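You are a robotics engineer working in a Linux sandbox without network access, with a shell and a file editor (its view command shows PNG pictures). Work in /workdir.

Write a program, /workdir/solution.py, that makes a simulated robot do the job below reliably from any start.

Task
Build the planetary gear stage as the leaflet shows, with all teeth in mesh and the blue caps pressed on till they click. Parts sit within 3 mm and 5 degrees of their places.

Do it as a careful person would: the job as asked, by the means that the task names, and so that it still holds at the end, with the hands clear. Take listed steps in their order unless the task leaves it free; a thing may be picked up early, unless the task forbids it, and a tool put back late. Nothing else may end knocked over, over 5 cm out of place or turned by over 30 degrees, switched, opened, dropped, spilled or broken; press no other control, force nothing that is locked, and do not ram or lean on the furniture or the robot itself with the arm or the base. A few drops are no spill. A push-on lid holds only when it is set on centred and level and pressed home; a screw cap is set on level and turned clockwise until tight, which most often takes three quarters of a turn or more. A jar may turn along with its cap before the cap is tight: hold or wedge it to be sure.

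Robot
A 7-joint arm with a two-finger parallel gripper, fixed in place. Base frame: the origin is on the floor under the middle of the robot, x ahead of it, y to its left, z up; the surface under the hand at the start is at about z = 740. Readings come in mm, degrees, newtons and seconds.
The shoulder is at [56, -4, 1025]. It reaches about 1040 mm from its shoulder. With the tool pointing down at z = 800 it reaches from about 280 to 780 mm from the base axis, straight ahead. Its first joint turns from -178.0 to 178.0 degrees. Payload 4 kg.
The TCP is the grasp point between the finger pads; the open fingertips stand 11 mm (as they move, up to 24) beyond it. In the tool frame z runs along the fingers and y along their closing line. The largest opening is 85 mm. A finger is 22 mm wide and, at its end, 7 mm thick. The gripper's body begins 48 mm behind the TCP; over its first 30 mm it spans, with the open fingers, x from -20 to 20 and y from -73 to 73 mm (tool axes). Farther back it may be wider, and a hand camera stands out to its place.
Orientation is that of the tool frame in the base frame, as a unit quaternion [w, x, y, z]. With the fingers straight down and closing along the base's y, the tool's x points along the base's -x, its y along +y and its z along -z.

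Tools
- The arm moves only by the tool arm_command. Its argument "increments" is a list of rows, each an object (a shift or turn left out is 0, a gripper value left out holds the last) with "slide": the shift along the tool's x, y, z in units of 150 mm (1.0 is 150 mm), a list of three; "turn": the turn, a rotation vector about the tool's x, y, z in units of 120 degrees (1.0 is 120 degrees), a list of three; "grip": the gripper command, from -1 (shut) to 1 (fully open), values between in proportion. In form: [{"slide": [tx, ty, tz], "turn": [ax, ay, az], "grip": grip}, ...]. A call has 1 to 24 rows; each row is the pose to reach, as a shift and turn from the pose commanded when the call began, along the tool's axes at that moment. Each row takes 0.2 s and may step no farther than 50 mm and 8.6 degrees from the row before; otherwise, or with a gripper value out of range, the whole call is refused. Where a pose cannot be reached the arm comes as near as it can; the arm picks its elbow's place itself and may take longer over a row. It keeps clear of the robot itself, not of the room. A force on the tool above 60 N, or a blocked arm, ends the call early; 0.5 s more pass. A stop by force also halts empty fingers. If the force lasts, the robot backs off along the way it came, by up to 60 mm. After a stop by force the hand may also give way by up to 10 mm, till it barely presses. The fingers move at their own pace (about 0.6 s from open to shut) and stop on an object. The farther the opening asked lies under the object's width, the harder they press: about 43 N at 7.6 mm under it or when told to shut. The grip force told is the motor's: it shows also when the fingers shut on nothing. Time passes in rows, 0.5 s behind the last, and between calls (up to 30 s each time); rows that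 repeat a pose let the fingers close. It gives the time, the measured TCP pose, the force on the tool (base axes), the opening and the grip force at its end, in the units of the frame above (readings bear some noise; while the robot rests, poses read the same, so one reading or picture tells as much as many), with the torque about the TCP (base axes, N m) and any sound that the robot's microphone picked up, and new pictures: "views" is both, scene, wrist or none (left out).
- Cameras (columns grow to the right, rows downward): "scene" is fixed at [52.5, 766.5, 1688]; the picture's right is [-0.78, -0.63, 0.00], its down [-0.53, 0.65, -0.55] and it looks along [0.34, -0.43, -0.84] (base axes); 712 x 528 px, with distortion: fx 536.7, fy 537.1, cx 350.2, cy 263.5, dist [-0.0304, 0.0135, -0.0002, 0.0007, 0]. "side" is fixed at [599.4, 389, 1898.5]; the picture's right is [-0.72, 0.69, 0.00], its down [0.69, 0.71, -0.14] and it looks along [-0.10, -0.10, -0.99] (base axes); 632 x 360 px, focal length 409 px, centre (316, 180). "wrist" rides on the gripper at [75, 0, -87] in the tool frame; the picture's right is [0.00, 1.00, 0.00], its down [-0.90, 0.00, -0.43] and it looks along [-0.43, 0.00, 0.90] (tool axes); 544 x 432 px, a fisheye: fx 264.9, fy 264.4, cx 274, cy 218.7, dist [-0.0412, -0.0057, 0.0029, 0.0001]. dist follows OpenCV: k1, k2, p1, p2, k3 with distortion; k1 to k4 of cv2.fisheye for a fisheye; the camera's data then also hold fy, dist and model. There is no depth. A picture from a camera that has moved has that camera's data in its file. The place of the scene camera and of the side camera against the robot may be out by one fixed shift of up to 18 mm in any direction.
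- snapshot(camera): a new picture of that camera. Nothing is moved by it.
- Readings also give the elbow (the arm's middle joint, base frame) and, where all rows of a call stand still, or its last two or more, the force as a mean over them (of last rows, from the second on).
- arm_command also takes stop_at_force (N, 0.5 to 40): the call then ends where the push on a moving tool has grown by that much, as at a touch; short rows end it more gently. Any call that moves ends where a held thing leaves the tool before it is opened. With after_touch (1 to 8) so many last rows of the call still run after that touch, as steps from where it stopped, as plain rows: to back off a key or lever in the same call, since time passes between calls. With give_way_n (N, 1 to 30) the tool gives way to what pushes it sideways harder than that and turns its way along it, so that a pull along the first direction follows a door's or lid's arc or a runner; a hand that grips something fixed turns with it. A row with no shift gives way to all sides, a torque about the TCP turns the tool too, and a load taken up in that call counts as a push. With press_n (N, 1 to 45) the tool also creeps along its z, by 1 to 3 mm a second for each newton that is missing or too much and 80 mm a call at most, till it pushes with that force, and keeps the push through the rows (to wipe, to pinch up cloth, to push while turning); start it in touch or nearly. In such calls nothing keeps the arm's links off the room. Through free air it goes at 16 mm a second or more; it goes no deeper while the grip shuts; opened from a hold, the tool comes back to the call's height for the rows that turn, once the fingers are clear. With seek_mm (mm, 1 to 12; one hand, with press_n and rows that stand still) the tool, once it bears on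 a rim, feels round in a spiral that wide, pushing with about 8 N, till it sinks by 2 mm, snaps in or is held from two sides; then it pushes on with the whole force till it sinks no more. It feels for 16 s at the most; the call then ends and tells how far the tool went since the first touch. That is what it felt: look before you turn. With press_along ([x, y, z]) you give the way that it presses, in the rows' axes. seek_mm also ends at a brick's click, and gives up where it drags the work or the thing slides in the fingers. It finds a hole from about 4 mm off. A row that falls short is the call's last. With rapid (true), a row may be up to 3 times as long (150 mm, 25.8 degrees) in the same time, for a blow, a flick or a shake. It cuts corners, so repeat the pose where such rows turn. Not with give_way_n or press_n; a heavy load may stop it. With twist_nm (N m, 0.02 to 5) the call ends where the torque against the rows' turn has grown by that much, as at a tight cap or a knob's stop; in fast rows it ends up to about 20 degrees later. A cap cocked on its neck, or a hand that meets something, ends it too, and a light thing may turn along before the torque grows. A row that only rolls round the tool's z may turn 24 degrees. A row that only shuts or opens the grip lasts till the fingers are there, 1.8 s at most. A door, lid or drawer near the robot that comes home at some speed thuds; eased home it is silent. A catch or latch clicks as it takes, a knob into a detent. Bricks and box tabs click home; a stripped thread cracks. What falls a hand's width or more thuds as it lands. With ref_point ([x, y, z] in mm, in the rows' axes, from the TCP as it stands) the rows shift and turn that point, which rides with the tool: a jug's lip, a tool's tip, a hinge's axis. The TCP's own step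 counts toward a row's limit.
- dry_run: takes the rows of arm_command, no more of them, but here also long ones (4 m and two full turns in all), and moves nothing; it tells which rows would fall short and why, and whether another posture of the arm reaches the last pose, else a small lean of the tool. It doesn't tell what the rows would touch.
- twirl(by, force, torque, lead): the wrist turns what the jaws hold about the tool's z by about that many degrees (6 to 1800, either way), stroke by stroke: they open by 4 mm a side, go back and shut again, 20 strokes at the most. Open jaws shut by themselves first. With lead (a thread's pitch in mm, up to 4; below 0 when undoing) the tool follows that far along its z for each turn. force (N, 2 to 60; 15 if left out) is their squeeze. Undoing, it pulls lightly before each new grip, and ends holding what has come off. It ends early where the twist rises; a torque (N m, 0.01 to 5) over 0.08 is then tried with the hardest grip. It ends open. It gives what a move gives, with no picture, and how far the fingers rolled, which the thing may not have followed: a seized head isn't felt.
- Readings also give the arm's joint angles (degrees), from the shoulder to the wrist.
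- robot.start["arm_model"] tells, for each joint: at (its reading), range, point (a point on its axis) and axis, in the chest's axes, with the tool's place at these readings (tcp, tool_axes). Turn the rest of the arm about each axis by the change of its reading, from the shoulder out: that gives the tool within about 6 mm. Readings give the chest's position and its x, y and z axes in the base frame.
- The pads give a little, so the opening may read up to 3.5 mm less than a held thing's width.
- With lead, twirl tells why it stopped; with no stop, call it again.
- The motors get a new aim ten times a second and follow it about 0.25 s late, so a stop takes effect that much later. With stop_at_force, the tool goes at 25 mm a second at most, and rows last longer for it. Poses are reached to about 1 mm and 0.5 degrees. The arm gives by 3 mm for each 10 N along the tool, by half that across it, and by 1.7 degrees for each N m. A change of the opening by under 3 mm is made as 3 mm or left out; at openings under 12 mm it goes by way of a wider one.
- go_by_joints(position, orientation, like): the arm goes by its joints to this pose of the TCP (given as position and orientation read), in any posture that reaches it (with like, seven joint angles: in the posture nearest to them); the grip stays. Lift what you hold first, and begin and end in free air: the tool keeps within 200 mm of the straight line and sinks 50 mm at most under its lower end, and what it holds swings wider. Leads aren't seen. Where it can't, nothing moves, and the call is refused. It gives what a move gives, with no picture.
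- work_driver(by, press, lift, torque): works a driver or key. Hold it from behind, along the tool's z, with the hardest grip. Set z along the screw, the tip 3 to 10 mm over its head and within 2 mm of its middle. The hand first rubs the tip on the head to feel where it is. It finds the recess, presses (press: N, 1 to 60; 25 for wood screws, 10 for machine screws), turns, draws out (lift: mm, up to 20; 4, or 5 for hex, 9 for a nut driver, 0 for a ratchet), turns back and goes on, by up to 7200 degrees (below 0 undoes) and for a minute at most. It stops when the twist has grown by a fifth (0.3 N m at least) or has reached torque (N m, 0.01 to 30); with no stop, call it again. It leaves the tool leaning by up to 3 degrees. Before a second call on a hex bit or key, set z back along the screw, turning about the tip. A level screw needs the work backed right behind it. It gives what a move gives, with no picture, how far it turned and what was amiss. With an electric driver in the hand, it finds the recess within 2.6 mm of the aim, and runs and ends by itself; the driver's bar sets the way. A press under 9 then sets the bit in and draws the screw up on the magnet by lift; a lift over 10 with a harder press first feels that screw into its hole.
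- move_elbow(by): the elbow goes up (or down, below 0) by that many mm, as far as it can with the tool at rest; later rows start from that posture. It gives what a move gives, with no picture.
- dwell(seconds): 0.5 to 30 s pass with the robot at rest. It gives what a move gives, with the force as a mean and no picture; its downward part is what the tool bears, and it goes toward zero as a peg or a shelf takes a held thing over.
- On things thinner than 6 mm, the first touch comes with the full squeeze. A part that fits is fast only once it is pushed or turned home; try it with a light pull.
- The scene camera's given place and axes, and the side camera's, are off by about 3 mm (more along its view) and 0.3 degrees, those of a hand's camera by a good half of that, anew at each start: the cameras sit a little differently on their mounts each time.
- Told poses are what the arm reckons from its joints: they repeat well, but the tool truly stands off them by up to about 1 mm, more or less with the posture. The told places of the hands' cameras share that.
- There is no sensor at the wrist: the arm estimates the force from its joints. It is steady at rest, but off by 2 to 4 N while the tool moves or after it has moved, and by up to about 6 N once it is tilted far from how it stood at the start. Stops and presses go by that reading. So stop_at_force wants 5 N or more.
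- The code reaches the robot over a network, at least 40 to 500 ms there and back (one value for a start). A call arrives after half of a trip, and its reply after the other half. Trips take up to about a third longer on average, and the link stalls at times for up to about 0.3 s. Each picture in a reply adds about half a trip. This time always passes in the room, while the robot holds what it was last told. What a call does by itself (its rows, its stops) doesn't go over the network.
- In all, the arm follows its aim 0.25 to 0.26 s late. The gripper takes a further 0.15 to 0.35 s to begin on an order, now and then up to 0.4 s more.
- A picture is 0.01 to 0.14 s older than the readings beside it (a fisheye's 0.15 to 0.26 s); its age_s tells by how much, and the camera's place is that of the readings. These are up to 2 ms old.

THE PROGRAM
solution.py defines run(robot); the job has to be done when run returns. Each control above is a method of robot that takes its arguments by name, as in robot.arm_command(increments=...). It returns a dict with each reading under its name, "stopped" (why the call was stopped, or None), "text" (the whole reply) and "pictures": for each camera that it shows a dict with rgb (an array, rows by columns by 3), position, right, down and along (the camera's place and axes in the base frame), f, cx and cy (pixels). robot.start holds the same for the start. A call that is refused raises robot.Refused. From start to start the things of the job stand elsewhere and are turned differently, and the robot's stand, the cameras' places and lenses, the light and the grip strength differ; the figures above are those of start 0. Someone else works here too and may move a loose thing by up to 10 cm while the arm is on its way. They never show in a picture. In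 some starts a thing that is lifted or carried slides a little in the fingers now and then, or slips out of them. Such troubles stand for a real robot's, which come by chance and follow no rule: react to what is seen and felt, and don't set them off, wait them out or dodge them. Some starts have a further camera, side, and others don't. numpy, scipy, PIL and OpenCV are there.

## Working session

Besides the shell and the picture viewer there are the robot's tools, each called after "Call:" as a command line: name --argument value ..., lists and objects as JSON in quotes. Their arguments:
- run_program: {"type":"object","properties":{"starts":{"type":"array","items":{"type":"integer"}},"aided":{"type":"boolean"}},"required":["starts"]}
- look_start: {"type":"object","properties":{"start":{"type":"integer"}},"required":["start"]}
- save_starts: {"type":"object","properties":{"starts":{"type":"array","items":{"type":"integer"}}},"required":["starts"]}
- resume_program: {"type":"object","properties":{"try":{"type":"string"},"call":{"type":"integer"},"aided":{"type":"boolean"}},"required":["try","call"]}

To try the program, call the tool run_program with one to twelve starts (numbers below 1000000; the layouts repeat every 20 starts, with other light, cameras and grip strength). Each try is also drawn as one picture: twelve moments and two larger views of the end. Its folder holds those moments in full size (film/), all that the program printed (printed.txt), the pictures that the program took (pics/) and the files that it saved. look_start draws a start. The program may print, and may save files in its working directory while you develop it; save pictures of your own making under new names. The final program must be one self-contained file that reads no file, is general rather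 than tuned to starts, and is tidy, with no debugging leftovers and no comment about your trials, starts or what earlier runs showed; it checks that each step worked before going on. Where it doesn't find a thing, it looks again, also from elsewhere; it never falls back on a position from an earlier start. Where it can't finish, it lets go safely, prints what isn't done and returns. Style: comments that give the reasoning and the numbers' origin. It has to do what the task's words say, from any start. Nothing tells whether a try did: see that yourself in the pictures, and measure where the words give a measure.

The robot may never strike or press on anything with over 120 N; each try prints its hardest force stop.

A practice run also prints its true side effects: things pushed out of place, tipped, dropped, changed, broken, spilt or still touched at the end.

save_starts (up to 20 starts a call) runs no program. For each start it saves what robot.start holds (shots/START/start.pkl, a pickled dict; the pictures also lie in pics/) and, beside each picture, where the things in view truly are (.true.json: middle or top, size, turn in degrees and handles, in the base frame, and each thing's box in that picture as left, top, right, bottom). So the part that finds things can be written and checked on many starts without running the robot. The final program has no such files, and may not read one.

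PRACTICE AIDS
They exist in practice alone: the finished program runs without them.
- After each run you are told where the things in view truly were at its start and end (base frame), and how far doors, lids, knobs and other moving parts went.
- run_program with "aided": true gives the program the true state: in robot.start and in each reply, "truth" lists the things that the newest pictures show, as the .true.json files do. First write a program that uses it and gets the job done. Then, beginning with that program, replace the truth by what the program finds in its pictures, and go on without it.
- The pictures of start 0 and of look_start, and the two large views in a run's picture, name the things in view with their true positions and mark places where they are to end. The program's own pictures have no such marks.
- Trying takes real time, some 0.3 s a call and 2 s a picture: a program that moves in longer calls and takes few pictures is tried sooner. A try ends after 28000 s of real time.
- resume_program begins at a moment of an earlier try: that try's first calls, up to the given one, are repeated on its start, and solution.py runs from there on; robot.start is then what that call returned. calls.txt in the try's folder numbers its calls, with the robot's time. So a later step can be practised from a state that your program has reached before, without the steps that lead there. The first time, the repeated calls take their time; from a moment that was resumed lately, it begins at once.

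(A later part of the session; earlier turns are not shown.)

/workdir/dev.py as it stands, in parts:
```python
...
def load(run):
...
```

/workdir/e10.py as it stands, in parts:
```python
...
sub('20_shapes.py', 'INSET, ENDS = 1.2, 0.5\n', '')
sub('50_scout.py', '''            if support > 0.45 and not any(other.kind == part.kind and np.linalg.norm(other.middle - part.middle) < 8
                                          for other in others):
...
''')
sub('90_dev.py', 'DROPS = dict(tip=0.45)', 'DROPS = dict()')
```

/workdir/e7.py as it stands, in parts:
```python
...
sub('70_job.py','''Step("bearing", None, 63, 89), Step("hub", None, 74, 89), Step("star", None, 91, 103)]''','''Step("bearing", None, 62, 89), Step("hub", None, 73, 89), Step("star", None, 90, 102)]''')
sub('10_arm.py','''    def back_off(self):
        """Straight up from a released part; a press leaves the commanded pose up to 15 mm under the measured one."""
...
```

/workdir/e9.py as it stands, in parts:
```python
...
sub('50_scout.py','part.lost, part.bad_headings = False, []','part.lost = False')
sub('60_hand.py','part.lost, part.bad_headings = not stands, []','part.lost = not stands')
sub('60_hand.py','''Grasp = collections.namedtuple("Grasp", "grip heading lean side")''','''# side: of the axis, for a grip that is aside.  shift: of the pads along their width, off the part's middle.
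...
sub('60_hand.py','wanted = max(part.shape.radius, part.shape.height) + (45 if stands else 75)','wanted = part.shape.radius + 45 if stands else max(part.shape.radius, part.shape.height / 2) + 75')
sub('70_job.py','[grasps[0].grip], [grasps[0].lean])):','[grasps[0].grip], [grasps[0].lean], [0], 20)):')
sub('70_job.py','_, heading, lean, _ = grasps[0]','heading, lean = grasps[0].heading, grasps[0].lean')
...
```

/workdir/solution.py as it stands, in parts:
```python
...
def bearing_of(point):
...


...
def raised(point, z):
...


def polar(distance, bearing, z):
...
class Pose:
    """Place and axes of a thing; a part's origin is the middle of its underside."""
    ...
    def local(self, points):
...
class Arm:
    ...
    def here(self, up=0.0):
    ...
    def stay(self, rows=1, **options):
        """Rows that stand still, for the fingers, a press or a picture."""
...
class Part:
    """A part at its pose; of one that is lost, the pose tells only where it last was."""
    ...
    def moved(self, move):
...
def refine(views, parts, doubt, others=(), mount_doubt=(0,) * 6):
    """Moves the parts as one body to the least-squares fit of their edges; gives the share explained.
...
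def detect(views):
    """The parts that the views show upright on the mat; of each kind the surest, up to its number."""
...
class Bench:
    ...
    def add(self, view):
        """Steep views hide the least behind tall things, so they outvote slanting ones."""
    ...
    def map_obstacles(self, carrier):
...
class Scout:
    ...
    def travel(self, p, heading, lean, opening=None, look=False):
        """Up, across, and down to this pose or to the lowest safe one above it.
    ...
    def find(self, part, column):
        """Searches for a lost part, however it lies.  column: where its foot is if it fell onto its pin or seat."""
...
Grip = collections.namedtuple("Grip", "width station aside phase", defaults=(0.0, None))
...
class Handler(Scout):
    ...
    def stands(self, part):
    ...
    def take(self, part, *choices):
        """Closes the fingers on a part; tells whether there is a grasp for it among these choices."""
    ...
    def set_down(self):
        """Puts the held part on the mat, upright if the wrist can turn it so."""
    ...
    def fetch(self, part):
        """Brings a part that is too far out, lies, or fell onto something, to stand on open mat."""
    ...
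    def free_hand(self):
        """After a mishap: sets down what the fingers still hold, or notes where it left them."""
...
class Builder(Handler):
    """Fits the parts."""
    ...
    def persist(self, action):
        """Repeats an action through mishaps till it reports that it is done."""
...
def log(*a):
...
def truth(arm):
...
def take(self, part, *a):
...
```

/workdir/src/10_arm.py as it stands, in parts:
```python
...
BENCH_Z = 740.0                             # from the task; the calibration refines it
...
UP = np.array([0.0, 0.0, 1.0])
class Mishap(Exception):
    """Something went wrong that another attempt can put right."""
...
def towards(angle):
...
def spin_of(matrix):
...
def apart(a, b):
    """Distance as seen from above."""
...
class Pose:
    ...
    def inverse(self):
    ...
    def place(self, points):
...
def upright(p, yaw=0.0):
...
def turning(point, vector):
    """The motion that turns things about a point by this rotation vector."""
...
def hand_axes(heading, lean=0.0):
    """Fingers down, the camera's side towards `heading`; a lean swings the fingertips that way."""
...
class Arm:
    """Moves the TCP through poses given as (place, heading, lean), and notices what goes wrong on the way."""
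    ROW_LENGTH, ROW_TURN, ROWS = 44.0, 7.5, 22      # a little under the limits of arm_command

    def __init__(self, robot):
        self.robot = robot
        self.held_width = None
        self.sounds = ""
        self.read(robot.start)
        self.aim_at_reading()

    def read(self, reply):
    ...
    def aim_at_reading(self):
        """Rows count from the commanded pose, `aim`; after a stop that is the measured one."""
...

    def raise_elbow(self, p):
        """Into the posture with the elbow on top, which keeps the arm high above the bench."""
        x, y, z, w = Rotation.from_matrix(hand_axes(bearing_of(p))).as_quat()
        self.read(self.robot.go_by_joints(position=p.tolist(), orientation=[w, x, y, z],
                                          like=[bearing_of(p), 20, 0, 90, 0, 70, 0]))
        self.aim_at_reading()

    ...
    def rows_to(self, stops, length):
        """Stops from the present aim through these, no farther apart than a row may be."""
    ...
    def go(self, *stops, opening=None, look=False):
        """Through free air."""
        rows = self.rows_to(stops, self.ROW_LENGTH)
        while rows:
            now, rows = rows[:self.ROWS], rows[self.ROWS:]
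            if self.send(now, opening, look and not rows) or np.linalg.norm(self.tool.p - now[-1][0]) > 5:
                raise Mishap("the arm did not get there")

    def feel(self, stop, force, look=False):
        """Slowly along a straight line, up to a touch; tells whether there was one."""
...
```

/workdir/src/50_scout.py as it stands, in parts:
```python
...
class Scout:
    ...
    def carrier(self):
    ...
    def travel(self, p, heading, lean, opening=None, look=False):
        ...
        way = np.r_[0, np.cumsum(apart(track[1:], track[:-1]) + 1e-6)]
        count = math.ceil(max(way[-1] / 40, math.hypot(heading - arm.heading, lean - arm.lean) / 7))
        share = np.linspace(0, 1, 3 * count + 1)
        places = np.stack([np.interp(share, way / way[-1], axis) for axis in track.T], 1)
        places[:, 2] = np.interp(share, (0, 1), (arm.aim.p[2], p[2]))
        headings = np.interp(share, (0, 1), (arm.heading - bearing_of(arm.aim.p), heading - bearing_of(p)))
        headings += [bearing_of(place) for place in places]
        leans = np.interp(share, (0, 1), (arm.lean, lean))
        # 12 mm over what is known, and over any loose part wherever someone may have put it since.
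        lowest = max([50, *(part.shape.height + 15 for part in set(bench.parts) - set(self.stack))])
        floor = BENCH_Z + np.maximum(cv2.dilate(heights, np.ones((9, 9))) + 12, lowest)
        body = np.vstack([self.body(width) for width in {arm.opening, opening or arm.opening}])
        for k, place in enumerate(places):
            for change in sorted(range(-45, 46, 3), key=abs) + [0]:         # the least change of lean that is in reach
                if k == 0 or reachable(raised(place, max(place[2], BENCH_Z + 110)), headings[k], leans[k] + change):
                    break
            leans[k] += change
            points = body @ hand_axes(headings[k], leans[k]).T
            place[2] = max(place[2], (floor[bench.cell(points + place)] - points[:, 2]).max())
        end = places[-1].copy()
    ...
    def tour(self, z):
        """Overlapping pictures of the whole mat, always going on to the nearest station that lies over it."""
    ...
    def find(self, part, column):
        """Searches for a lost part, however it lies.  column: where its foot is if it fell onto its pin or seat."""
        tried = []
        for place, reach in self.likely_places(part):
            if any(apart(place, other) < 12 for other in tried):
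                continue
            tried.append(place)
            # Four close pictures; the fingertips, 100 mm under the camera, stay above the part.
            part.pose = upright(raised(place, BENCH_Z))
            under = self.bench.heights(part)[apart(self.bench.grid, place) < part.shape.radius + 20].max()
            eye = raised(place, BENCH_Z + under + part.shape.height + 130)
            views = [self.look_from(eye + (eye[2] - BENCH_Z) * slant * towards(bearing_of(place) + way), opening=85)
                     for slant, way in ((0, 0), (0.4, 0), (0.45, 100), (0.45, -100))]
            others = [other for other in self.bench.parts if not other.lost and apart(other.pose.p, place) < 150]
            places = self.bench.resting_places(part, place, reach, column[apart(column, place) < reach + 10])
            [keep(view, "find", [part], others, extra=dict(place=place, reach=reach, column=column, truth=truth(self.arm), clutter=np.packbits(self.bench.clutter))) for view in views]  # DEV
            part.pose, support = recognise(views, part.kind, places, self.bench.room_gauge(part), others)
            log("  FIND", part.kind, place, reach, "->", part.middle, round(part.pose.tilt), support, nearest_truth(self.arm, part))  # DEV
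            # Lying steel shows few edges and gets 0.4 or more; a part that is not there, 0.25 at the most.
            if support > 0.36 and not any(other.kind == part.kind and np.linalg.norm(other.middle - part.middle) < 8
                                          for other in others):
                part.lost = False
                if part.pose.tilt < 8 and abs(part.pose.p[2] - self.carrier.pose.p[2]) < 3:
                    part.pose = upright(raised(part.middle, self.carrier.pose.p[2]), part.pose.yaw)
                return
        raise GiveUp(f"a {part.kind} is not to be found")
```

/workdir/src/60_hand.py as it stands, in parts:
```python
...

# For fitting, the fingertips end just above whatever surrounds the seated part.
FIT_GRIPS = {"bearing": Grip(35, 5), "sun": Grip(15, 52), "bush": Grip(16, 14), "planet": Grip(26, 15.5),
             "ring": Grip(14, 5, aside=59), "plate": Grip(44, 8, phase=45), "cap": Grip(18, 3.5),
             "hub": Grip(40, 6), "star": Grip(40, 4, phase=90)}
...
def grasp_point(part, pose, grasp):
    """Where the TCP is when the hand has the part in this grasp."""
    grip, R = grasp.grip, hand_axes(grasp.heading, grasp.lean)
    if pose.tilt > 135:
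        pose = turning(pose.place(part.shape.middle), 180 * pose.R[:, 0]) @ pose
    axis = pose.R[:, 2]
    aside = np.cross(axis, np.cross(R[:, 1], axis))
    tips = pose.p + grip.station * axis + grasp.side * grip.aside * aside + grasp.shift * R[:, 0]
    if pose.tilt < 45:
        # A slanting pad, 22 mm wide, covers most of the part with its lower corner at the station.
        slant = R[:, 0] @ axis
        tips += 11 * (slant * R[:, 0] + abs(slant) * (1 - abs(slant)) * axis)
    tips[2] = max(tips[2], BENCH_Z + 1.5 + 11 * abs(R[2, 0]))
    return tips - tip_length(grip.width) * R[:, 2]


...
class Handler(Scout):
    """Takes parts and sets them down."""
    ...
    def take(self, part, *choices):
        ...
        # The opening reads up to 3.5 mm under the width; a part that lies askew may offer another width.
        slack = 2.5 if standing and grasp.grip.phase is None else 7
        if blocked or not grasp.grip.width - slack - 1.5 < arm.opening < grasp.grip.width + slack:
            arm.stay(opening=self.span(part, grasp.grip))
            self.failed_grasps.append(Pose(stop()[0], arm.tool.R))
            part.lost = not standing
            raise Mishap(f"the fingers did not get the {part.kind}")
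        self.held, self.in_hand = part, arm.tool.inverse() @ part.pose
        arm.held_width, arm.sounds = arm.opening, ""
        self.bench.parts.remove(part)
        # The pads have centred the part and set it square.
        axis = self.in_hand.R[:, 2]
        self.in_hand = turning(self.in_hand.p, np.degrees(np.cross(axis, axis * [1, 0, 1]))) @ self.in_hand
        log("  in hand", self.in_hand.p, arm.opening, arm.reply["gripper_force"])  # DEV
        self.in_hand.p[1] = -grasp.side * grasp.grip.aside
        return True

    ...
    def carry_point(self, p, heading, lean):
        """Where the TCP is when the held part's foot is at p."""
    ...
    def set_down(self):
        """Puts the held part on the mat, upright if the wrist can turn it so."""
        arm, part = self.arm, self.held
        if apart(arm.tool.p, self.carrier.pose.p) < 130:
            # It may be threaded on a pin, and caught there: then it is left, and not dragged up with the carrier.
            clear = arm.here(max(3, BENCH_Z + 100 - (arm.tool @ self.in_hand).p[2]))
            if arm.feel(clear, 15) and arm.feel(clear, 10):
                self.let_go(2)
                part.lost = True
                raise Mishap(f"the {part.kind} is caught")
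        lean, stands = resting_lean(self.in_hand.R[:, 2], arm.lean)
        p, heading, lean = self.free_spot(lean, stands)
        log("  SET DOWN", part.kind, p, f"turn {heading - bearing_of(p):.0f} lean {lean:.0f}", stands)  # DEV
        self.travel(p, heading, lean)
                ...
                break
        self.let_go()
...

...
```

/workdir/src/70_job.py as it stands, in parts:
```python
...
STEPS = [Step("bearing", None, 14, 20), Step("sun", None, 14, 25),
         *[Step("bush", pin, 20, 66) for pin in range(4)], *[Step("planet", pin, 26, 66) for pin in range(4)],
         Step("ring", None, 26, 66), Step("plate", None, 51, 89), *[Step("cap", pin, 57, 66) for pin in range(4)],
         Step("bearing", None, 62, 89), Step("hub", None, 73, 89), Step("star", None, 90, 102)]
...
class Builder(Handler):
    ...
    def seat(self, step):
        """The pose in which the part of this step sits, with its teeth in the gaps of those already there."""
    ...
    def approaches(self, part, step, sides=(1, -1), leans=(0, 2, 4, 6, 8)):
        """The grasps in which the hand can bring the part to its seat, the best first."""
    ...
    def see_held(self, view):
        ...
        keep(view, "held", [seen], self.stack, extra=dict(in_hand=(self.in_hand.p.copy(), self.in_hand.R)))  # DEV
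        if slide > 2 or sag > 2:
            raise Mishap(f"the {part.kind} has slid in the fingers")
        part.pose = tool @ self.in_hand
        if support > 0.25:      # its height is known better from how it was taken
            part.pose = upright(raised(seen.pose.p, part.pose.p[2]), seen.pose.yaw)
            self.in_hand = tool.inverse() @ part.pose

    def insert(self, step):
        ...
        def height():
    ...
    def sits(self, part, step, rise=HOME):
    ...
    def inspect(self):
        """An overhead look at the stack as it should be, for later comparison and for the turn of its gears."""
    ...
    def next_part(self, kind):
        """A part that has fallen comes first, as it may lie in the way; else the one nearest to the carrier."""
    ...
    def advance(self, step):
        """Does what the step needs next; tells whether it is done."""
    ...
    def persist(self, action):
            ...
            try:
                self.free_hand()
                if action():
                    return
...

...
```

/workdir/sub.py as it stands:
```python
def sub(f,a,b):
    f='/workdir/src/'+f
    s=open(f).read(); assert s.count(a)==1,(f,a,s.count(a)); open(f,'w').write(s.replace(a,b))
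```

Call:
run_program --starts '[18]' --aided true

```text
start 18: the program ran to its end; ended at 132 s after 30 calls; force stops 0; side effects: none; picture: runs/025_start18/film.png
truly, at the start (base frame, mm): planet carrier middle [610.0, 115.0, 773.0], turned -92.0 degrees; sealed bearing middle [531.0, -11.0, 745.0], turned -85.0 degrees; sealed bearing middle [452.0, 39.0, 745.0], turned 120.0 degrees; sun gear middle [750.0, -146.0, 778.0], turned -96.0 degrees; bronze planet bush middle [505.0, -63.0, 755.0], turned -71.0 degrees; planet gear middle [495.0, 579.0, 752.0], turned -72.0 degrees; bronze planet bush middle [605.0, -236.0, 755.0], turned -133.0 degrees; planet gear middle [456.0, 275.0, 752.0], turned 29.0 degrees; bronze planet bush middle [432.0, 139.0, 755.0], turned -59.0 degrees; planet gear middle [492.0, 147.0, 752.0], turned 94.0 degrees; bronze planet bush middle [752.0, -87.0, 755.0], turned -15.0 degrees; planet gear middle [688.0, 480.0, 752.0], turned -109.0 degrees; ring gear middle [640.0, 303.0, 748.0], turned 128.0 degrees; carrier plate middle [453.0, 390.0, 749.0], turned 9.0 degrees; coupling hub middle [739.0, 31.0, 754.0], turned 106.0 degrees; red coupling star middle [656.0, -176.0, 746.0], turned 36.0 degrees
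truly, at the end (base frame, mm): planet carrier middle [610.0, 115.0, 773.0], turned -92.0 degrees; sealed bearing middle [531.0, -11.0, 745.0], turned -85.0 degrees; sealed bearing middle [452.0, 39.0, 745.0], turned 120.0 degrees; sun gear middle [750.0, -146.0, 778.0], turned -96.0 degrees; bronze planet bush middle [505.0, -63.0, 755.0], turned -71.0 degrees; planet gear middle [495.0, 579.0, 752.0], turned -72.0 degrees; bronze planet bush middle [605.0, -236.0, 755.0], turned -133.0 degrees; planet gear middle [456.0, 275.0, 752.0], turned 29.0 degrees; bronze planet bush middle [432.0, 139.0, 755.0], turned -59.0 degrees; planet gear middle [492.0, 147.0, 752.0], turned 94.0 degrees; bronze planet bush middle [752.0, -87.0, 755.0], turned -15.0 degrees; planet gear middle [688.0, 480.0, 752.0], turned -109.0 degrees; ring gear middle [522.0, 308.0, 760.0], turned 156.0 degrees; carrier plate middle [453.0, 390.0, 749.0], turned 9.0 degrees; coupling hub middle [739.0, 31.0, 754.0], turned 106.0 degrees; red coupling star middle [656.0, -176.0, 746.0], turned 36.0 degrees
```

```bash
cd /workdir; tail -42 runs/025_start18/log.txt | cut -c1-200
```

```text
detect 8 bearing:0.99 bearing:0.99 planet:0.98 plate:0.97 star:0.97 carrier:0.96 sun:0.96 planet:0.95 bush:0.94 planet:0.94 cap:0.92 hub:0.92 planet:0.91 bush:0.91 bush:0.90 bush:0.90 cap:0.90 cap:0.8
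  carrier [0.69 0.38 0.  ] 0.93
calib 0.88 [0.73 0.52] [ 75.71   0.51 -87.2 ] [-0.12  0.13  0.13] [609.03 114.35 739.98] -1.54
  stack [ 0.05 -0.05 -0.  ] -0.02 0.91
  grasp ring range 652 tilt 0 room 78.2 turn 10 lean 0 shift 0 (14, 1.0)
  see [ 1.29 -0.81 -0.02] -0.58 0.94 0.96
  grasp ring range 653 tilt 0 room 79.4 turn 10 lean 0 shift 0 (14, 1.0)
  see [-0.01 -0.11 -0.32] -0.04 0.78 0.9
  in hand [ 0.24 59.41 25.69] 13.5 23.3
station 1.0 gripped [(array([ 0.72, 58.36, 17.35]), 0)] 13.5 23.7 [-1.4  2.8 -1.3]
lifted [(array([ 1.67, 58.77, 19.53]), 1)] 13.5 23.9 [ 1.   1.6 -5.7]
carried [(array([ 0.53, 59.71, 19.53]), 2)] 13.9 23.7 [ 0.6  0.9 -6.9]
back [(array([ 0.88, 59.12, 19.77]), 2)] 13.9 24.2 [-0.4  1.8 -7.6]
    call  [99.68 -9.56  0.83] [ 0.6  2.4 -2.9] row 7: the held thing left the tool;  
MISHAP the part slipped
cpu 54.2
```

```bash
cd /workdir; cat > probes/ring1.py <<'EOF'

def real_run(robot):
    b = Builder(robot); arm = b.arm
    b.persist(b.prepare)
    def tell(tag):
        arm.stay(look=True)
        view = b.view()
        seen = b.held.moved(Pose(np.zeros(3))); seen.pose = view.tool @ b.in_hand
        refine([view], [seen], (2, 2, 4, 3, 3, 3)); refine([view], [seen], (2, 2, 4, 3, 3, 3))
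        t = [u for u in truth(arm) if u[0] == 'ring']
        log(tag, [(arm.tool.local(u[1]), u[2]) for u in t], arm.tool.local(seen.middle), seen.pose.tilt, arm.opening, arm.reply["gripper_force"])
    for k in range(8):
        ring = [p for p in b.bench.parts if p.kind == 'ring'][0]
        try:
            b.free_hand()
            ring = [p for p in b.bench.parts if p.kind == 'ring'][0]
            if ring.lost:
                b.find(ring, np.zeros((0, 3)))
            if not b.stands(ring):
                b.fetch(ring)
            b.take(ring, [Grip(14, 1, aside=59)], [0], [0], 20)
            p0 = arm.here()
            q = arm.aim.p
            b.travel(polar(450, bearing_of(q) + 15, 830), arm.heading + 60, 0); tell('carried')
            b.travel(raised(p0[0], 830), p0[1], 0); tell('back')
            b.set_down()
        except Mishap as m:
            log('MISHAP', m)
            b.free_hand()
EOF
cat src/*.py probes/ring1.py > solution.py; tail -3 solution.py
```

```text
        except Mishap as m:
            log('MISHAP', m)
            b.free_hand()
```

Call:
run_program --starts '[18]' --aided true

```text
start 18: the program ran to its end; ended at 358 s after 77 calls; force stops 0; side effects: gear ring on the floor; picture: runs/026_start18/film.png
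truly, at the start (base frame, mm): planet carrier middle [610.0, 115.0, 773.0], turned -92.0 degrees; sealed bearing middle [531.0, -11.0, 745.0], turned -85.0 degrees; sealed bearing middle [452.0, 39.0, 745.0], turned 120.0 degrees; sun gear middle [750.0, -146.0, 778.0], turned -96.0 degrees; bronze planet bush middle [505.0, -63.0, 755.0], turned -71.0 degrees; planet gear middle [495.0, 579.0, 752.0], turned -72.0 degrees; bronze planet bush middle [605.0, -236.0, 755.0], turned -133.0 degrees; planet gear middle [456.0, 275.0, 752.0], turned 29.0 degrees; bronze planet bush middle [432.0, 139.0, 755.0], turned -59.0 degrees; planet gear middle [492.0, 147.0, 752.0], turned 94.0 degrees; bronze planet bush middle [752.0, -87.0, 755.0], turned -15.0 degrees; planet gear middle [688.0, 480.0, 752.0], turned -109.0 degrees; ring gear middle [640.0, 303.0, 748.0], turned 128.0 degrees; carrier plate middle [453.0, 390.0, 749.0], turned 9.0 degrees; coupling hub middle [739.0, 31.0, 754.0], turned 106.0 degrees; red coupling star middle [656.0, -176.0, 746.0], turned 36.0 degrees
truly, at the end (base frame, mm): planet carrier middle [610.0, 115.0, 773.0], turned -92.0 degrees; sealed bearing middle [531.0, -11.0, 745.0], turned -85.0 degrees; sealed bearing middle [452.0, 39.0, 745.0], turned 120.0 degrees; sun gear middle [750.0, -146.0, 778.0], turned -96.0 degrees; bronze planet bush middle [505.0, -63.0, 755.0], turned -71.0 degrees; planet gear middle [495.0, 579.0, 752.0], turned -72.0 degrees; bronze planet bush middle [605.0, -236.0, 755.0], turned -133.0 degrees; planet gear middle [456.0, 275.0, 752.0], turned 29.0 degrees; bronze planet bush middle [432.0, 139.0, 755.0], turned -59.0 degrees; planet gear middle [492.0, 147.0, 752.0], turned 94.0 degrees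; bronze planet bush middle [752.0, -87.0, 755.0], turned -15.0 degrees; planet gear middle [688.0, 480.0, 752.0], turned -109.0 degrees; ring gear middle [210.0, 389.0, 8.0], turned 3.0 degrees; carrier plate middle [454.0, 391.0, 749.0], turned 9.0 degrees; coupling hub middle [739.0, 31.0, 754.0], turned 106.0 degrees; red coupling star middle [656.0, -176.0, 746.0], turned 36.0 degrees
Traceback (most recent call last):
  File "solution.py", line 1732, in run
    real_run(robot)
    ~~~~~~~~^^^^^^^
  File "solution.py", line 1754, in real_run
    b.find(ring, np.zeros((0, 3)))
    ~~~~~~^^^^^^^^^^^^^^^^^^^^^^^^
  File "solution.py", line 1167, in find
    raise GiveUp(f"a {part.kind} is not to be found")
<run_path>.GiveUp: a ring is not to be found
```

```bash
cd /workdir; grep -E "carried|back|MISH|FIND|left the|cpu" runs/026_start18/log.txt | cut -c1-200
```

```text
carried [(array([ 0.61, 59.27, 19.74]), 2)] [-0.56 59.67 20.05] 2.39 13.5 24.5
back [(array([ 0.77, 58.78, 19.93]), 2)] [-0.31 59.56 19.5 ] 1.67 13.9 23.9
carried [(array([ 2.86, 59.66, 19.6 ]), 2)] [ 1.66 58.48 17.18] 1.83 13.2 23.8
back [(array([ 3.64, 58.12, 19.84]), 2)] [ 1.86 58.92 17.64] 1.57 13.2 23.3
    call  [-0.51  0.36  0.32] [ 0.   1.9 -2.1] row 13: the held thing left the tool; 
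MISHAP the part slipped
  FIND ring [372.63 386.15 756.  ] 20 -> [386.61 382.7  794.63] 47 0.07 TRUE off [176.61  -6.3  786.63] tilt 180
  FIND ring [ 844.2  -128.23  748.  ] 22.58 -> [ 846.76 -111.77  988.47] 35 0.11 TRUE off [ 636.76 -500.77  980.47] tilt 180
  FIND ring [658.76 -73.53 748.  ] 34.86 -> [676.01 -92.96 798.35] 49 0.11 TRUE off [ 466.01 -481.96  790.35] tilt 180
cpu 201.91
```

View /workdir/runs/026_start18/film.png

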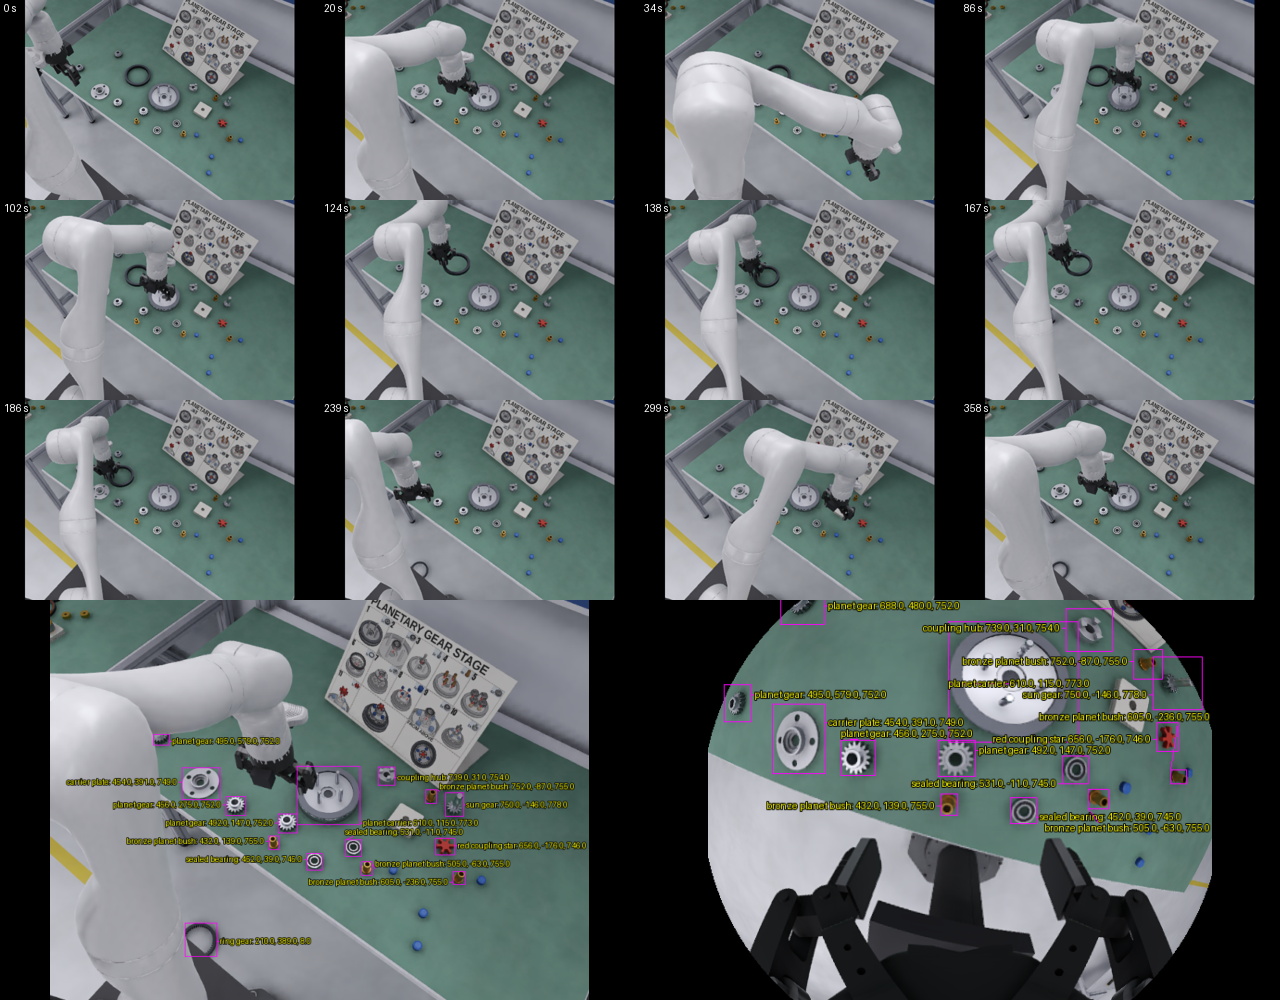

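```bash
cd /workdir; cat > e11.py <<'EOF'
from sub import sub
# twisted hand after a block
sub('10_arm.py', '''    ROW_LENGTH, ROW_TURN, ROWS = 44.0, 7.5, 22      # a little under the limits of arm_command
''', '''    ROW_LENGTH, ROW_TURN, ROWS = 44.0, 7.5, 22      # a little under the limits of arm_command
''')
sub('10_arm.py', '''        self.held_width = None
        self.sounds = ""
''', '''        self.held_width, self.pace, self.sounds = None, 1.0, ""
''')
sub('10_arm.py', '''    def raise_elbow(self, p):''', '''    def straighten(self):
        """A blocked arm may leave the hand twisted by more than one row can undo."""
        twist = spin_of(self.aim.R.T @ hand_axes(self.heading, self.lean))
        if np.linalg.norm(twist) > 3:
            self.read(self.robot.arm_command(increments=[{"turn": (twist * k / 10 / 120).tolist()} for k in range(1, 11)]))
            self.aim_at_reading()

    def raise_elbow(self, p):''')
sub('10_arm.py', '''        rows = self.rows_to(stops, self.ROW_LENGTH)
''', '''        rows = self.rows_to(stops, self.ROW_LENGTH * (self.pace if self.held_width else 1))
''')
sub('70_job.py', '''                self.free_hand()
''', '''                self.arm.straighten()
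                self.free_hand()
''')
sub('60_hand.py', '"ring": Grip(14, 5, aside=59)', '"ring": Grip(14, 1, aside=59)')
sub('60_hand.py', '''# For fitting, the fingertips end just above whatever surrounds the seated part.
''', '''# For fitting, the fingertips end just above whatever surrounds the seated part.  The ring is wider than the
# jaws and is held by its wall; its 5 N pry the pads apart unless they cover all of the wall's height.
''')
sub('60_hand.py', 'BENCH_Z + 1.5 + 11 * abs(R[2, 0]))', 'BENCH_Z + 1 + 11 * abs(R[2, 0]))')
sub('60_hand.py', '''        arm.held_width, arm.sounds = arm.opening, ""
''', '''        arm.held_width, arm.sounds = arm.opening, ""
        arm.pace = 0.5 if grasp.grip.aside else 1.0     # what is held at one side must not be jerked
''')
sub('50_scout.py', '''        # 12 mm over what is known, and over any loose part wherever someone may have put it since.
        lowest = max([50, *(part.shape.height + 15 for part in set(bench.parts) - set(self.stack))])
        floor = BENCH_Z + np.maximum(cv2.dilate(heights, np.ones((9, 9))) + 12, lowest)
''', '''        # 12 mm over what is known, and more with a part, which may sink or tip in the fingers;
        # also over any loose part, wherever someone may have put it since.
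        clearance = 12 + (self.held.shape.radius / 3 if self.held else 0)
        lowest = max([50, *(part.shape.height + 15 for part in set(bench.parts) - set(self.stack))])
        floor = BENCH_Z + np.maximum(cv2.dilate(heights, np.ones((9, 9))) + clearance, lowest)
''')
sub('70_job.py', '''        if slide > 2 or sag > 2:
            raise Mishap(f"the {part.kind} has slid in the fingers")
        part.pose = tool @ self.in_hand
        if support > 0.25:      # its height is known better from how it was taken
            part.pose = upright(raised(seen.pose.p, part.pose.p[2]), seen.pose.yaw)
            self.in_hand = tool.inverse() @ part.pose
''', '''        # The ring levels itself as it lands, and is safer in its seat than carried off in a poor hold.
        if slide > (10 if sag else 2) or sag > 5:
            self.in_hand = measured
            raise Mishap(f"the {part.kind} has slid in the fingers")
        part.pose = tool @ self.in_hand
        if support > 0.25:      # unless it has slid, its height is known better from how it was taken
            sunk = (measured @ self.in_hand.inverse()).place(pads)[2] - pads[2] if slide + sag > 2 else 0
            part.pose = upright(raised(seen.pose.p, part.pose.p[2] - sunk), seen.pose.yaw)
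            self.in_hand = tool.inverse() @ part.pose
            log("  sunk", sunk)  # DEV
''')
sub('70_job.py', '''        tried = []
        for slide, sag in itertools.product(range(0, 15, 2), sags):
            guess = Part(part.kind, tool @ Pose(UP * slide) @ turning(UP * 18, [sag, 0, 0]) @ self.in_hand)
''', '''        pads, tried = UP * 16, []
        for slide, sag in itertools.product(range(0, 15, 2), sags):
            guess = Part(part.kind, tool @ Pose(UP * slide) @ turning(pads, [sag, 0, 0]) @ self.in_hand)
''')
sub('60_hand.py', '''            clear = arm.here(max(3, BENCH_Z + 100 - (arm.tool @ self.in_hand).p[2]))
''', '''            clear = arm.here(max(3, BENCH_Z + 100 - (arm.tool @ self.in_hand).place(part.shape.body)[:, 2].min()))
''')
EOF
python e11.py
cat > mkresume.py <<'EOF'
"""python mkresume.py run nstack probe : builds solution.py that resumes with a stack of nstack parts"""
from dev import *
run, n, probe = sys.argv[1], int(sys.argv[2]), sys.argv[3]
v=[v for v in load(run) if v.tag=='inspect' and len(v.parts)==n][0]
m=v.tool.inverse()@v.camera
src=''.join(open(f).read() for f in sorted(glob.glob('/workdir/src/*.py')))
src+=f'''
def resumed(robot):
    robot.start["pictures"] = robot.snapshot(camera="wrist")["pictures"]
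    b = Builder(robot)
    b.mount = Pose({m.p.tolist()}, np.array({m.R.tolist()}))
    b.stack = [Part(k, Pose(p, np.array(R))) for k, p, R in {[(p.kind,p.pose.p.tolist(),p.pose.R.tolist()) for p in v.parts]}]
    b.bench.parts = list(b.stack)
    views = []
    for view in b.tour(955):
        b.bench.add(view); views.append(view)
    b.bench.parts += [p for p in detect(views) if apart(p.pose.p, b.carrier.pose.p) > 80]
    b.bench.map_obstacles(b.carrier)
    b.inspect()
    return b
'''+open(probe).read()
open('/workdir/solution.py','w').write(src)
compile(src,'s','exec')
steps=[l.split() for l in open(glob.glob(f'/workdir/runs/{run}/log.txt')[0]) if l.startswith('==')]
t=float(steps[n-1][-1]); print(steps[n-1])
print([l for l in open(glob.glob(f'/workdir/runs/{run}/calls.txt')[0]) if len(l.split())>1 and l.split()[1].replace('.','').isdigit() and abs(float(l.split()[1])-t)<0.06])
EOF
cat > probes/ring2.py <<'EOF'

SLIDES = [0, 4, 6, 8]
def real_run(robot):
    b = resumed(robot); arm = b.arm
    step = STEPS[10]
    plain_take = Handler.take
    todo = []
    def take(self, part, grips, *a):
        slide = todo.pop() if todo and part.kind == 'ring' else 0
        got = plain_take(self, part, [g._replace(station=g.station + slide) for g in grips], *a)
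        if got:
            self.in_hand.p[2] -= slide
        return got
    Handler.take = take
    for slide in SLIDES:
        log("== SLIDE", slide, arm.reply["clock"])
        todo[:] = [slide]
        b.persist(lambda: b.advance(step))
        ring = b.stack.pop()
        if slide != SLIDES[-1]:
            b.persist(lambda: b.fetch(ring) or True)
EOF
export OMP_NUM_THREADS=1 OPENBLAS_NUM_THREADS=1; python mkresume.py 023_start6 11 probes/ring2.py
```

```text
['==', 'ring', 'None', '636.0']
['215 636.0 s arm_command\n']
```

Call:
resume_program --try "023_start6" --call 215 --aided true

```text
start 6: the program ran to its end; ended at 1053 s after 126 calls; force stops 0; side effects: none; picture: runs/027_start6/film.png
truly, at the start (base frame, mm): planet carrier middle [350.0, 504.0, 773.0], turned 49.0 degrees; sealed bearing middle [544.0, 186.0, 745.0], turned -90.0 degrees; sealed bearing middle [441.0, 597.0, 745.0], turned 8.0 degrees; sun gear middle [614.0, 436.0, 778.0], turned 136.0 degrees; bronze planet bush middle [409.0, 204.0, 755.0], turned 105.0 degrees; planet gear middle [197.0, 418.0, 752.0], turned 82.0 degrees; bronze planet bush middle [327.0, 372.0, 755.0], turned 132.0 degrees; planet gear middle [69.0, 778.0, 752.0], turned -51.0 degrees; bronze planet bush middle [714.0, 427.0, 755.0], turned 108.0 degrees; planet gear middle [-102.0, 757.0, 752.0], turned 25.0 degrees; bronze planet bush middle [251.0, 353.0, 755.0], turned -111.0 degrees; planet gear middle [35.0, 697.0, 752.0], turned -107.0 degrees; ring gear middle [227.0, 711.0, 748.0], turned -22.0 degrees; carrier plate middle [114.0, 591.0, 749.0], turned 61.0 degrees; coupling hub middle [317.0, 294.0, 754.0], turned -42.0 degrees; red coupling star middle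 [452.0, 314.0, 746.0], turned -53.0 degrees
truly, at the end (base frame, mm): planet carrier middle [350.0, 505.0, 773.0], turned 49.0 degrees; sealed bearing middle [544.0, 186.0, 745.0], turned -90.0 degrees; sealed bearing middle [351.0, 505.0, 759.0], turned 45.0 degrees; sun gear middle [351.0, 505.0, 792.0], turned -173.0 degrees; bronze planet bush middle [324.0, 527.0, 775.0], turned -147.0 degrees; planet gear middle [377.0, 481.0, 778.0], turned -34.0 degrees; bronze planet bush middle [377.0, 481.0, 775.0], turned 33.0 degrees; planet gear middle [324.0, 527.0, 778.0], turned -6.0 degrees; bronze planet bush middle [327.0, 479.0, 775.0], turned -58.0 degrees; planet gear middle [327.0, 479.0, 778.0], turned 121.0 degrees; bronze planet bush middle [374.0, 531.0, 775.0], turned -119.0 degrees; planet gear middle [374.0, 531.0, 778.0], turned -146.0 degrees; ring gear middle [346.0, 506.0, 783.0], turned 111.0 degrees; carrier plate middle [114.0, 591.0, 749.0], turned 61.0 degrees; coupling hub middle [317.0, 294.0, 754.0], turned -42.0 degrees; red coupling star middle [452.0, 314.0, 746.0], turned -53.0 degrees
  the part slipped
  the fingers did not get the ring
  the fingers did not get the ring
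  the fingers did not get the ring
  the fingers did not get the ring
  the fingers did not get the ring
  the fingers did not get the ring
  the fingers did not get the ring
  the fingers did not get the ring
  the fingers did not get the ring
  the fingers did not get the ring
  the fingers did not get the ring
  the fingers did not get the ring
  the fingers did not get the ring
Traceback (most recent call last):
  File "solution.py", line 1747, in run
    real_run(robot)
    ~~~~~~~~^^^^^^^
  File "solution.py", line 1786, in real_run
    b.persist(lambda: b.fetch(ring) or True)
    ~~~~~~~~~^^^^^^^^^^^^^^^^^^^^^^^^^^^^^^^
  File "solution.py", line 1646, in persist
    raise GiveUp("too many attempts")
<run_path>.GiveUp: too many attempts
```

```bash
cd /workdir; d=$(ls -d runs/* | tail -1); echo $d; grep -vE "finalist|  see |stack" $d/log.txt | cut -c1-190
```

```text
runs/027_start6
detect 9 plate:0.99 star:0.98 bearing:0.97 hub:0.92 cap:0.84 cap:0.84 cap:0.84 cap:0.80 ring:0.79 carrier:0.67
== SLIDE 0 706.4
  grasp ring range 731 tilt 0 room 60.4 turn 20 lean 0 shift 0 (14, 1)
  grasp ring range 730 tilt 0 room 47.4 turn -20 lean 0 shift 0 (14, 1)
  in hand [  1.42 -58.49  24.78] 13.2 42.6
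  held [1.23 0.61 9.06] [-2.04 -0.26  2.89] 8 1.5 0.84 0.92 [0.24 0.67 0.22 0.3  0.68 0.18 0.38 0.55] TRUE off [ 0.05 -0.03 -0.17] tilt 2
  sunk 6.95
    call pres20 [ 0.25 -0.3   2.74] [-1.3 -4.8 15.2]  
    call pres5 [-0.2 -0.1  0.1] [ 0.   0.  -1.5]  
  pressed [ 0.05 -0.4  -0.16] []
  seated [0.84 0.75 0.5  0.36 0.3  0.23 0.15 0.1  0.06] -0.13 TRUE off [0.86 0.06 0.02] tilt 0
  grasp ring range 583 tilt 0 room 0.4 turn 30 lean 40 shift 6 (14, 1)
  in hand [-14.44 -58.53  27.93] 12.9 43.0
    call stop15 [ -6.47  -1.55 -36.71] [-0.8  0.3 -4.4] row 15: the force on the tool changed 
  SET DOWN ring [700.39 225.8  770.71] turn 91 lean 40 True
    call stop6 [0.31 0.2  8.09] [-0.3  3.5 -0.9] row 18: the force on the tool changed 
    call stop6 [0.21 0.2  8.29] [ 0.3  1.8 -1.1] row 3: the force on the tool changed  
== SLIDE 4 814.0
  grasp ring range 620 tilt 0 room 107.8 turn -10 lean 0 shift 0 (14, 5)
  grasp ring range 620 tilt 0 room 107.8 turn -10 lean 0 shift 0 (14, 5)
  in hand [  0.26 -58.46  29.64] 13.2 42.4
  held [0.21 0.28 4.66] [-0.64 -0.05  0.51] 2 1.5 0.91 0.93 [0.7  0.39 0.39 0.91 0.37 0.44 0.85 0.32] TRUE off [ 0.69 -0.34  0.  ] tilt 1
  sunk 4.0
    call pres20 [0.42 0.14 2.64] [-2.3 -6.1 15. ]  
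    call pres5 [-0.3  0.   0.5] [ 0.7  0.1 -2.3]  
  pressed [0.12 0.14 0.14] []
  seated [0.84 0.73 0.41 0.35 0.26 0.19 0.1  0.05 0.06] 0.06 TRUE off [0.44 0.48 0.02] tilt 0
  grasp ring range 583 tilt 0 room 0.4 turn 30 lean 40 shift 6 (14, 1)
  in hand [-15.22 -58.53  28.06] 12.9 42.6
    call stop15 [ -8.68  -0.82 -23.9 ] [0.3 1.  1.1] row 19: the force on the tool changed 
  MISHAP the part slipped stopped in row 19: the force on the tool changed by as much as was asked; the commanded pose now lies on the row's line, as far along as the tool got 900.9
  grasp ring range 577 tilt 0 room 26.7 turn 9 lean 0 shift 0 (14, 1)
  MISHAP the fingers did not get the ring None 914.4
  grasp ring range 577 tilt 0 room 24.2 turn -11 lean 0 shift 0 (14, 1)
  MISHAP the fingers did not get the ring None 925.4
  grasp ring range 577 tilt 0 room 24.2 turn -1 lean 0 shift 0 (14, 1)
  MISHAP the fingers did not get the ring None 936.1
  grasp ring range 577 tilt 0 room 25.3 turn -1 lean 0 shift 0 (14, 1)
  MISHAP the fingers did not get the ring None 947.5
  grasp ring range 577 tilt 0 room 29.0 turn 19 lean 0 shift 0 (14, 1)
  MISHAP the fingers did not get the ring None 958.6
  grasp ring range 577 tilt 0 room 24.2 turn 9 lean 0 shift 0 (14, 1)
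  MISHAP the fingers did not get the ring None 969.3
  grasp ring range 577 tilt 0 room 24.2 turn -21 lean 0 shift 0 (14, 1)
  MISHAP the fingers did not get the ring None 981.1
  grasp ring range 577 tilt 0 room 24.9 turn -11 lean 0 shift 0 (14, 1)
  MISHAP the fingers did not get the ring None 992.6
  grasp ring range 577 tilt 0 room 32.2 turn 29 lean 0 shift 0 (14, 1)
  MISHAP the fingers did not get the ring None 1005.0
  grasp ring range 577 tilt 0 room 24.2 turn 19 lean 0 shift 0 (14, 1)
  MISHAP the fingers did not get the ring None 1016.5
  grasp ring range 577 tilt 0 room 24.6 turn -31 lean 0 shift 0 (14, 1)
  MISHAP the fingers did not get the ring None 1028.5
  grasp ring range 577 tilt 0 room 24.7 turn -21 lean 0 shift 0 (14, 1)
  MISHAP the fingers did not get the ring None 1040.1
  grasp ring range 577 tilt 0 room 24.1 turn 29 lean 0 shift 0 (14, 1)
  MISHAP the fingers did not get the ring None 1053.0
cpu 205.87
```

```bash
cd /workdir; cat > probes/ring3.py <<'EOF'

def real_run(robot):
    b = resumed(robot); arm = b.arm
    step = STEPS[10]
    b.bench.parts = [p for p in b.bench.parts if p.kind not in ('ring',) and (p.kind != 'carrier' or p is b.carrier)]
    b.bench.parts.append(Part('ring', upright(b.carrier.pose.p + UP * 60), lost=True))
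    b.persist(lambda: b.advance(step))
EOF
export OMP_NUM_THREADS=1 OPENBLAS_NUM_THREADS=1; python mkresume.py 023_start6 11 probes/ring3.py; awk '$2>895 && $2<916' runs/027_start6/calls.txt; tail -2 runs/027_start6/calls.txt
```

```text
['==', 'ring', 'None', '636.0']
['215 636.0 s arm_command\n']
274 896.3 s arm_command
275 900.9 s arm_command
276 902.6 s arm_command
277 906.3 s arm_command
278 909.0 s arm_command
279 911.6 s arm_command
280 913.0 s arm_command
281 914.4 s arm_command
340 1051.4 s arm_command
341 1053.0 s arm_command
```

Call:
resume_program --try "027_start6" --call 276 --aided true

```text
start 6: the program crashed; ended at 903 s after 0 calls; force stops 0; side effects: none; picture: runs/028_start6/film.png
truly, at the start (base frame, mm): planet carrier middle [350.0, 504.0, 773.0], turned 49.0 degrees; sealed bearing middle [544.0, 186.0, 745.0], turned -90.0 degrees; sealed bearing middle [441.0, 597.0, 745.0], turned 8.0 degrees; sun gear middle [614.0, 436.0, 778.0], turned 136.0 degrees; bronze planet bush middle [409.0, 204.0, 755.0], turned 105.0 degrees; planet gear middle [197.0, 418.0, 752.0], turned 82.0 degrees; bronze planet bush middle [327.0, 372.0, 755.0], turned 132.0 degrees; planet gear middle [69.0, 778.0, 752.0], turned -51.0 degrees; bronze planet bush middle [714.0, 427.0, 755.0], turned 108.0 degrees; planet gear middle [-102.0, 757.0, 752.0], turned 25.0 degrees; bronze planet bush middle [251.0, 353.0, 755.0], turned -111.0 degrees; planet gear middle [35.0, 697.0, 752.0], turned -107.0 degrees; ring gear middle [227.0, 711.0, 748.0], turned -22.0 degrees; carrier plate middle [114.0, 591.0, 749.0], turned 61.0 degrees; coupling hub middle [317.0, 294.0, 754.0], turned -42.0 degrees; red coupling star middle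 [452.0, 314.0, 746.0], turned -53.0 degrees
truly, at the end (base frame, mm): planet carrier middle [350.0, 505.0, 773.0], turned 49.0 degrees; sealed bearing middle [544.0, 186.0, 745.0], turned -90.0 degrees; bronze planet bush middle [324.0, 528.0, 775.0], turned -147.0 degrees; planet gear middle [377.0, 481.0, 778.0], turned -30.0 degrees; bronze planet bush middle [377.0, 481.0, 775.0], turned 34.0 degrees; planet gear middle [324.0, 528.0, 778.0], turned -11.0 degrees; planet gear middle [327.0, 478.0, 778.0], turned 123.0 degrees; bronze planet bush middle [373.0, 531.0, 775.0], turned -109.0 degrees; planet gear middle [373.0, 531.0, 778.0], turned -140.0 degrees; ring gear middle [605.0, 290.0, 748.0], turned 15.0 degrees; carrier plate middle [114.0, 591.0, 749.0], turned 61.0 degrees; coupling hub middle [317.0, 294.0, 754.0], turned -42.0 degrees; red coupling star middle [452.0, 314.0, 746.0], turned -53.0 degrees; blue pin cap middle [446.0, 148.0, 747.0], turned -40.0 degrees; blue pin cap middle [383.0, 275.0, 747.0], turned -53.0 degrees; blue pin cap middle [475.0, 106.0, 747.0], turned 143.0 degrees
Traceback (most recent call last):
  File "solution.py", line 1745, in run
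    random.seed(int(np.asarray(robot.start["pictures"]["wrist"]["rgb"]).sum()))
                               ~~~~~~~~~~~~~~~~~~~~~~~^^^^^^^^^
KeyError: 'wrist'
```

```bash
cd /workdir; d=$(ls -d runs/* | tail -1); echo $d; grep -vE "finalist|  see |stack" $d/log.txt | cut -c1-190
```

```text
runs/028_start6
```

```bash
cd /workdir; python - <<'EOF'
from sub import sub
sub('90_dev.py','random.seed(int(np.asarray(robot.start["pictures"]["wrist"]["rgb"]).sum()))','random.seed(int(np.asarray(robot.start["pictures"]["wrist"]["rgb"]).sum()) if "wrist" in robot.start["pictures"] else 1)')
EOF
cat > probes/ring3.py <<'EOF'

CASES = [(0, 75, 4), (25, 120, 0), (55, 120, 0), (85, 120, 0)]
def real_run(robot):
    b = resumed(robot); arm = b.arm
    step = STEPS[10]
    b.bench.parts = [p for p in b.bench.parts if p.kind != 'carrier' or p is b.carrier]
    ring = b.next_part('ring')
    def recover():
        if ring.lost:
            b.find(ring, b.seat(step).p + np.outer(np.arange(0, step.entry - step.seat + 4, 2), UP))
            log("  sits", b.sits(ring, step))
        return b.stands(ring) or b.fetch(ring)
    for off, z, turn in CASES:
        log("== CASE", off, z, arm.reply["clock"])
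        try:
            b.inspect()
            g = b.approaches(ring, step)[0]
            b.take(ring, [g.grip], [g.lean], [0], 20)
            g = b.approaches(ring, step, [-1 if b.in_hand.p[1] > 20 else 1], [0])[0]
            p = raised(b.carrier.pose.p + off * towards(random.uniform(0, 360)), BENCH_Z + z)
            stop = b.carry_point(p, g.heading + turn, 0), g.heading + turn, 0
            b.travel(*stop)
            arm.feel(stop, 10)
            arm.stay(4, opening=24)
            raise Mishap("forced")
        except Mishap as m:
            log("MISHAP", m)
        b.persist(recover)
    b.persist(lambda: b.advance(step))
EOF
export OMP_NUM_THREADS=1 OPENBLAS_NUM_THREADS=1; python mkresume.py 023_start6 11 probes/ring3.py
```

```text
['==', 'ring', 'None', '636.0']
['215 636.0 s arm_command\n']
```

Call:
resume_program --try "023_start6" --call 215 --aided true

```text
start 6: the program ran to its end; ended at 1140 s after 117 calls; force stops 0; side effects: none; picture: runs/029_start6/film.png
truly, at the start (base frame, mm): planet carrier middle [350.0, 504.0, 773.0], turned 49.0 degrees; sealed bearing middle [544.0, 186.0, 745.0], turned -90.0 degrees; sealed bearing middle [441.0, 597.0, 745.0], turned 8.0 degrees; sun gear middle [614.0, 436.0, 778.0], turned 136.0 degrees; bronze planet bush middle [409.0, 204.0, 755.0], turned 105.0 degrees; planet gear middle [197.0, 418.0, 752.0], turned 82.0 degrees; bronze planet bush middle [327.0, 372.0, 755.0], turned 132.0 degrees; planet gear middle [69.0, 778.0, 752.0], turned -51.0 degrees; bronze planet bush middle [714.0, 427.0, 755.0], turned 108.0 degrees; planet gear middle [-102.0, 757.0, 752.0], turned 25.0 degrees; bronze planet bush middle [251.0, 353.0, 755.0], turned -111.0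 degrees; planet gear middle [35.0, 697.0, 752.0], turned -107.0 degrees; ring gear middle [227.0, 711.0, 748.0], turned -22.0 degrees; carrier plate middle [114.0, 591.0, 749.0], turned 61.0 degrees; coupling hub middle [317.0, 294.0, 754.0], turned -42.0 degrees; red coupling star middle [452.0, 314.0, 746.0], turned -53.0 degrees
truly, at the end (base frame, mm): planet carrier middle [350.0, 504.0, 773.0], turned 49.0 degrees; sealed bearing middle [544.0, 186.0, 745.0], turned -90.0 degrees; sealed bearing middle [351.0, 504.0, 759.0], turned 45.0 degrees; sun gear middle [351.0, 505.0, 792.0], turned -167.0 degrees; planet gear middle [377.0, 481.0, 778.0], turned -40.0 degrees; bronze planet bush middle [377.0, 481.0, 775.0], turned 33.0 degrees; planet gear middle [324.0, 528.0, 778.0], turned -12.0 degrees; bronze planet bush middle [327.0, 478.0, 775.0], turned -65.0 degrees; planet gear middle [327.0, 478.0, 778.0], turned 120.0 degrees; bronze planet bush middle [374.0, 531.0, 775.0], turned -122.0 degrees; planet gear middle [374.0, 531.0, 778.0], turned -152.0 degrees; ring gear middle [435.0, 506.0, 780.0], turned -179.0 degrees; carrier plate middle [114.0, 591.0, 749.0], turned 61.0 degrees; coupling hub middle [317.0, 294.0, 754.0], turned -42.0 degrees; red coupling star middle [452.0, 314.0, 746.0], turned -53.0 degrees; blue pin cap middle [446.0, 148.0, 747.0], turned -40.0 degrees
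  the arm did not get there
  the arm did not get there
  the arm did not get there
  the arm did not get there
  the arm did not get there
  the arm did not get there
  the arm did not get there
  the arm did not get there
  the arm did not get there
  the arm did not get there
  the arm did not get there
  the arm did not get there
  the arm did not get there
  the arm did not get there
Traceback (most recent call last):
  File "solution.py", line 1747, in run
    real_run(robot)
    ~~~~~~~~^^^^^^^
  File "solution.py", line 1793, in real_run
    b.persist(recover)
    ~~~~~~~~~^^^^^^^^^
  File "solution.py", line 1646, in persist
    raise GiveUp("too many attempts")
<run_path>.GiveUp: too many attempts
```

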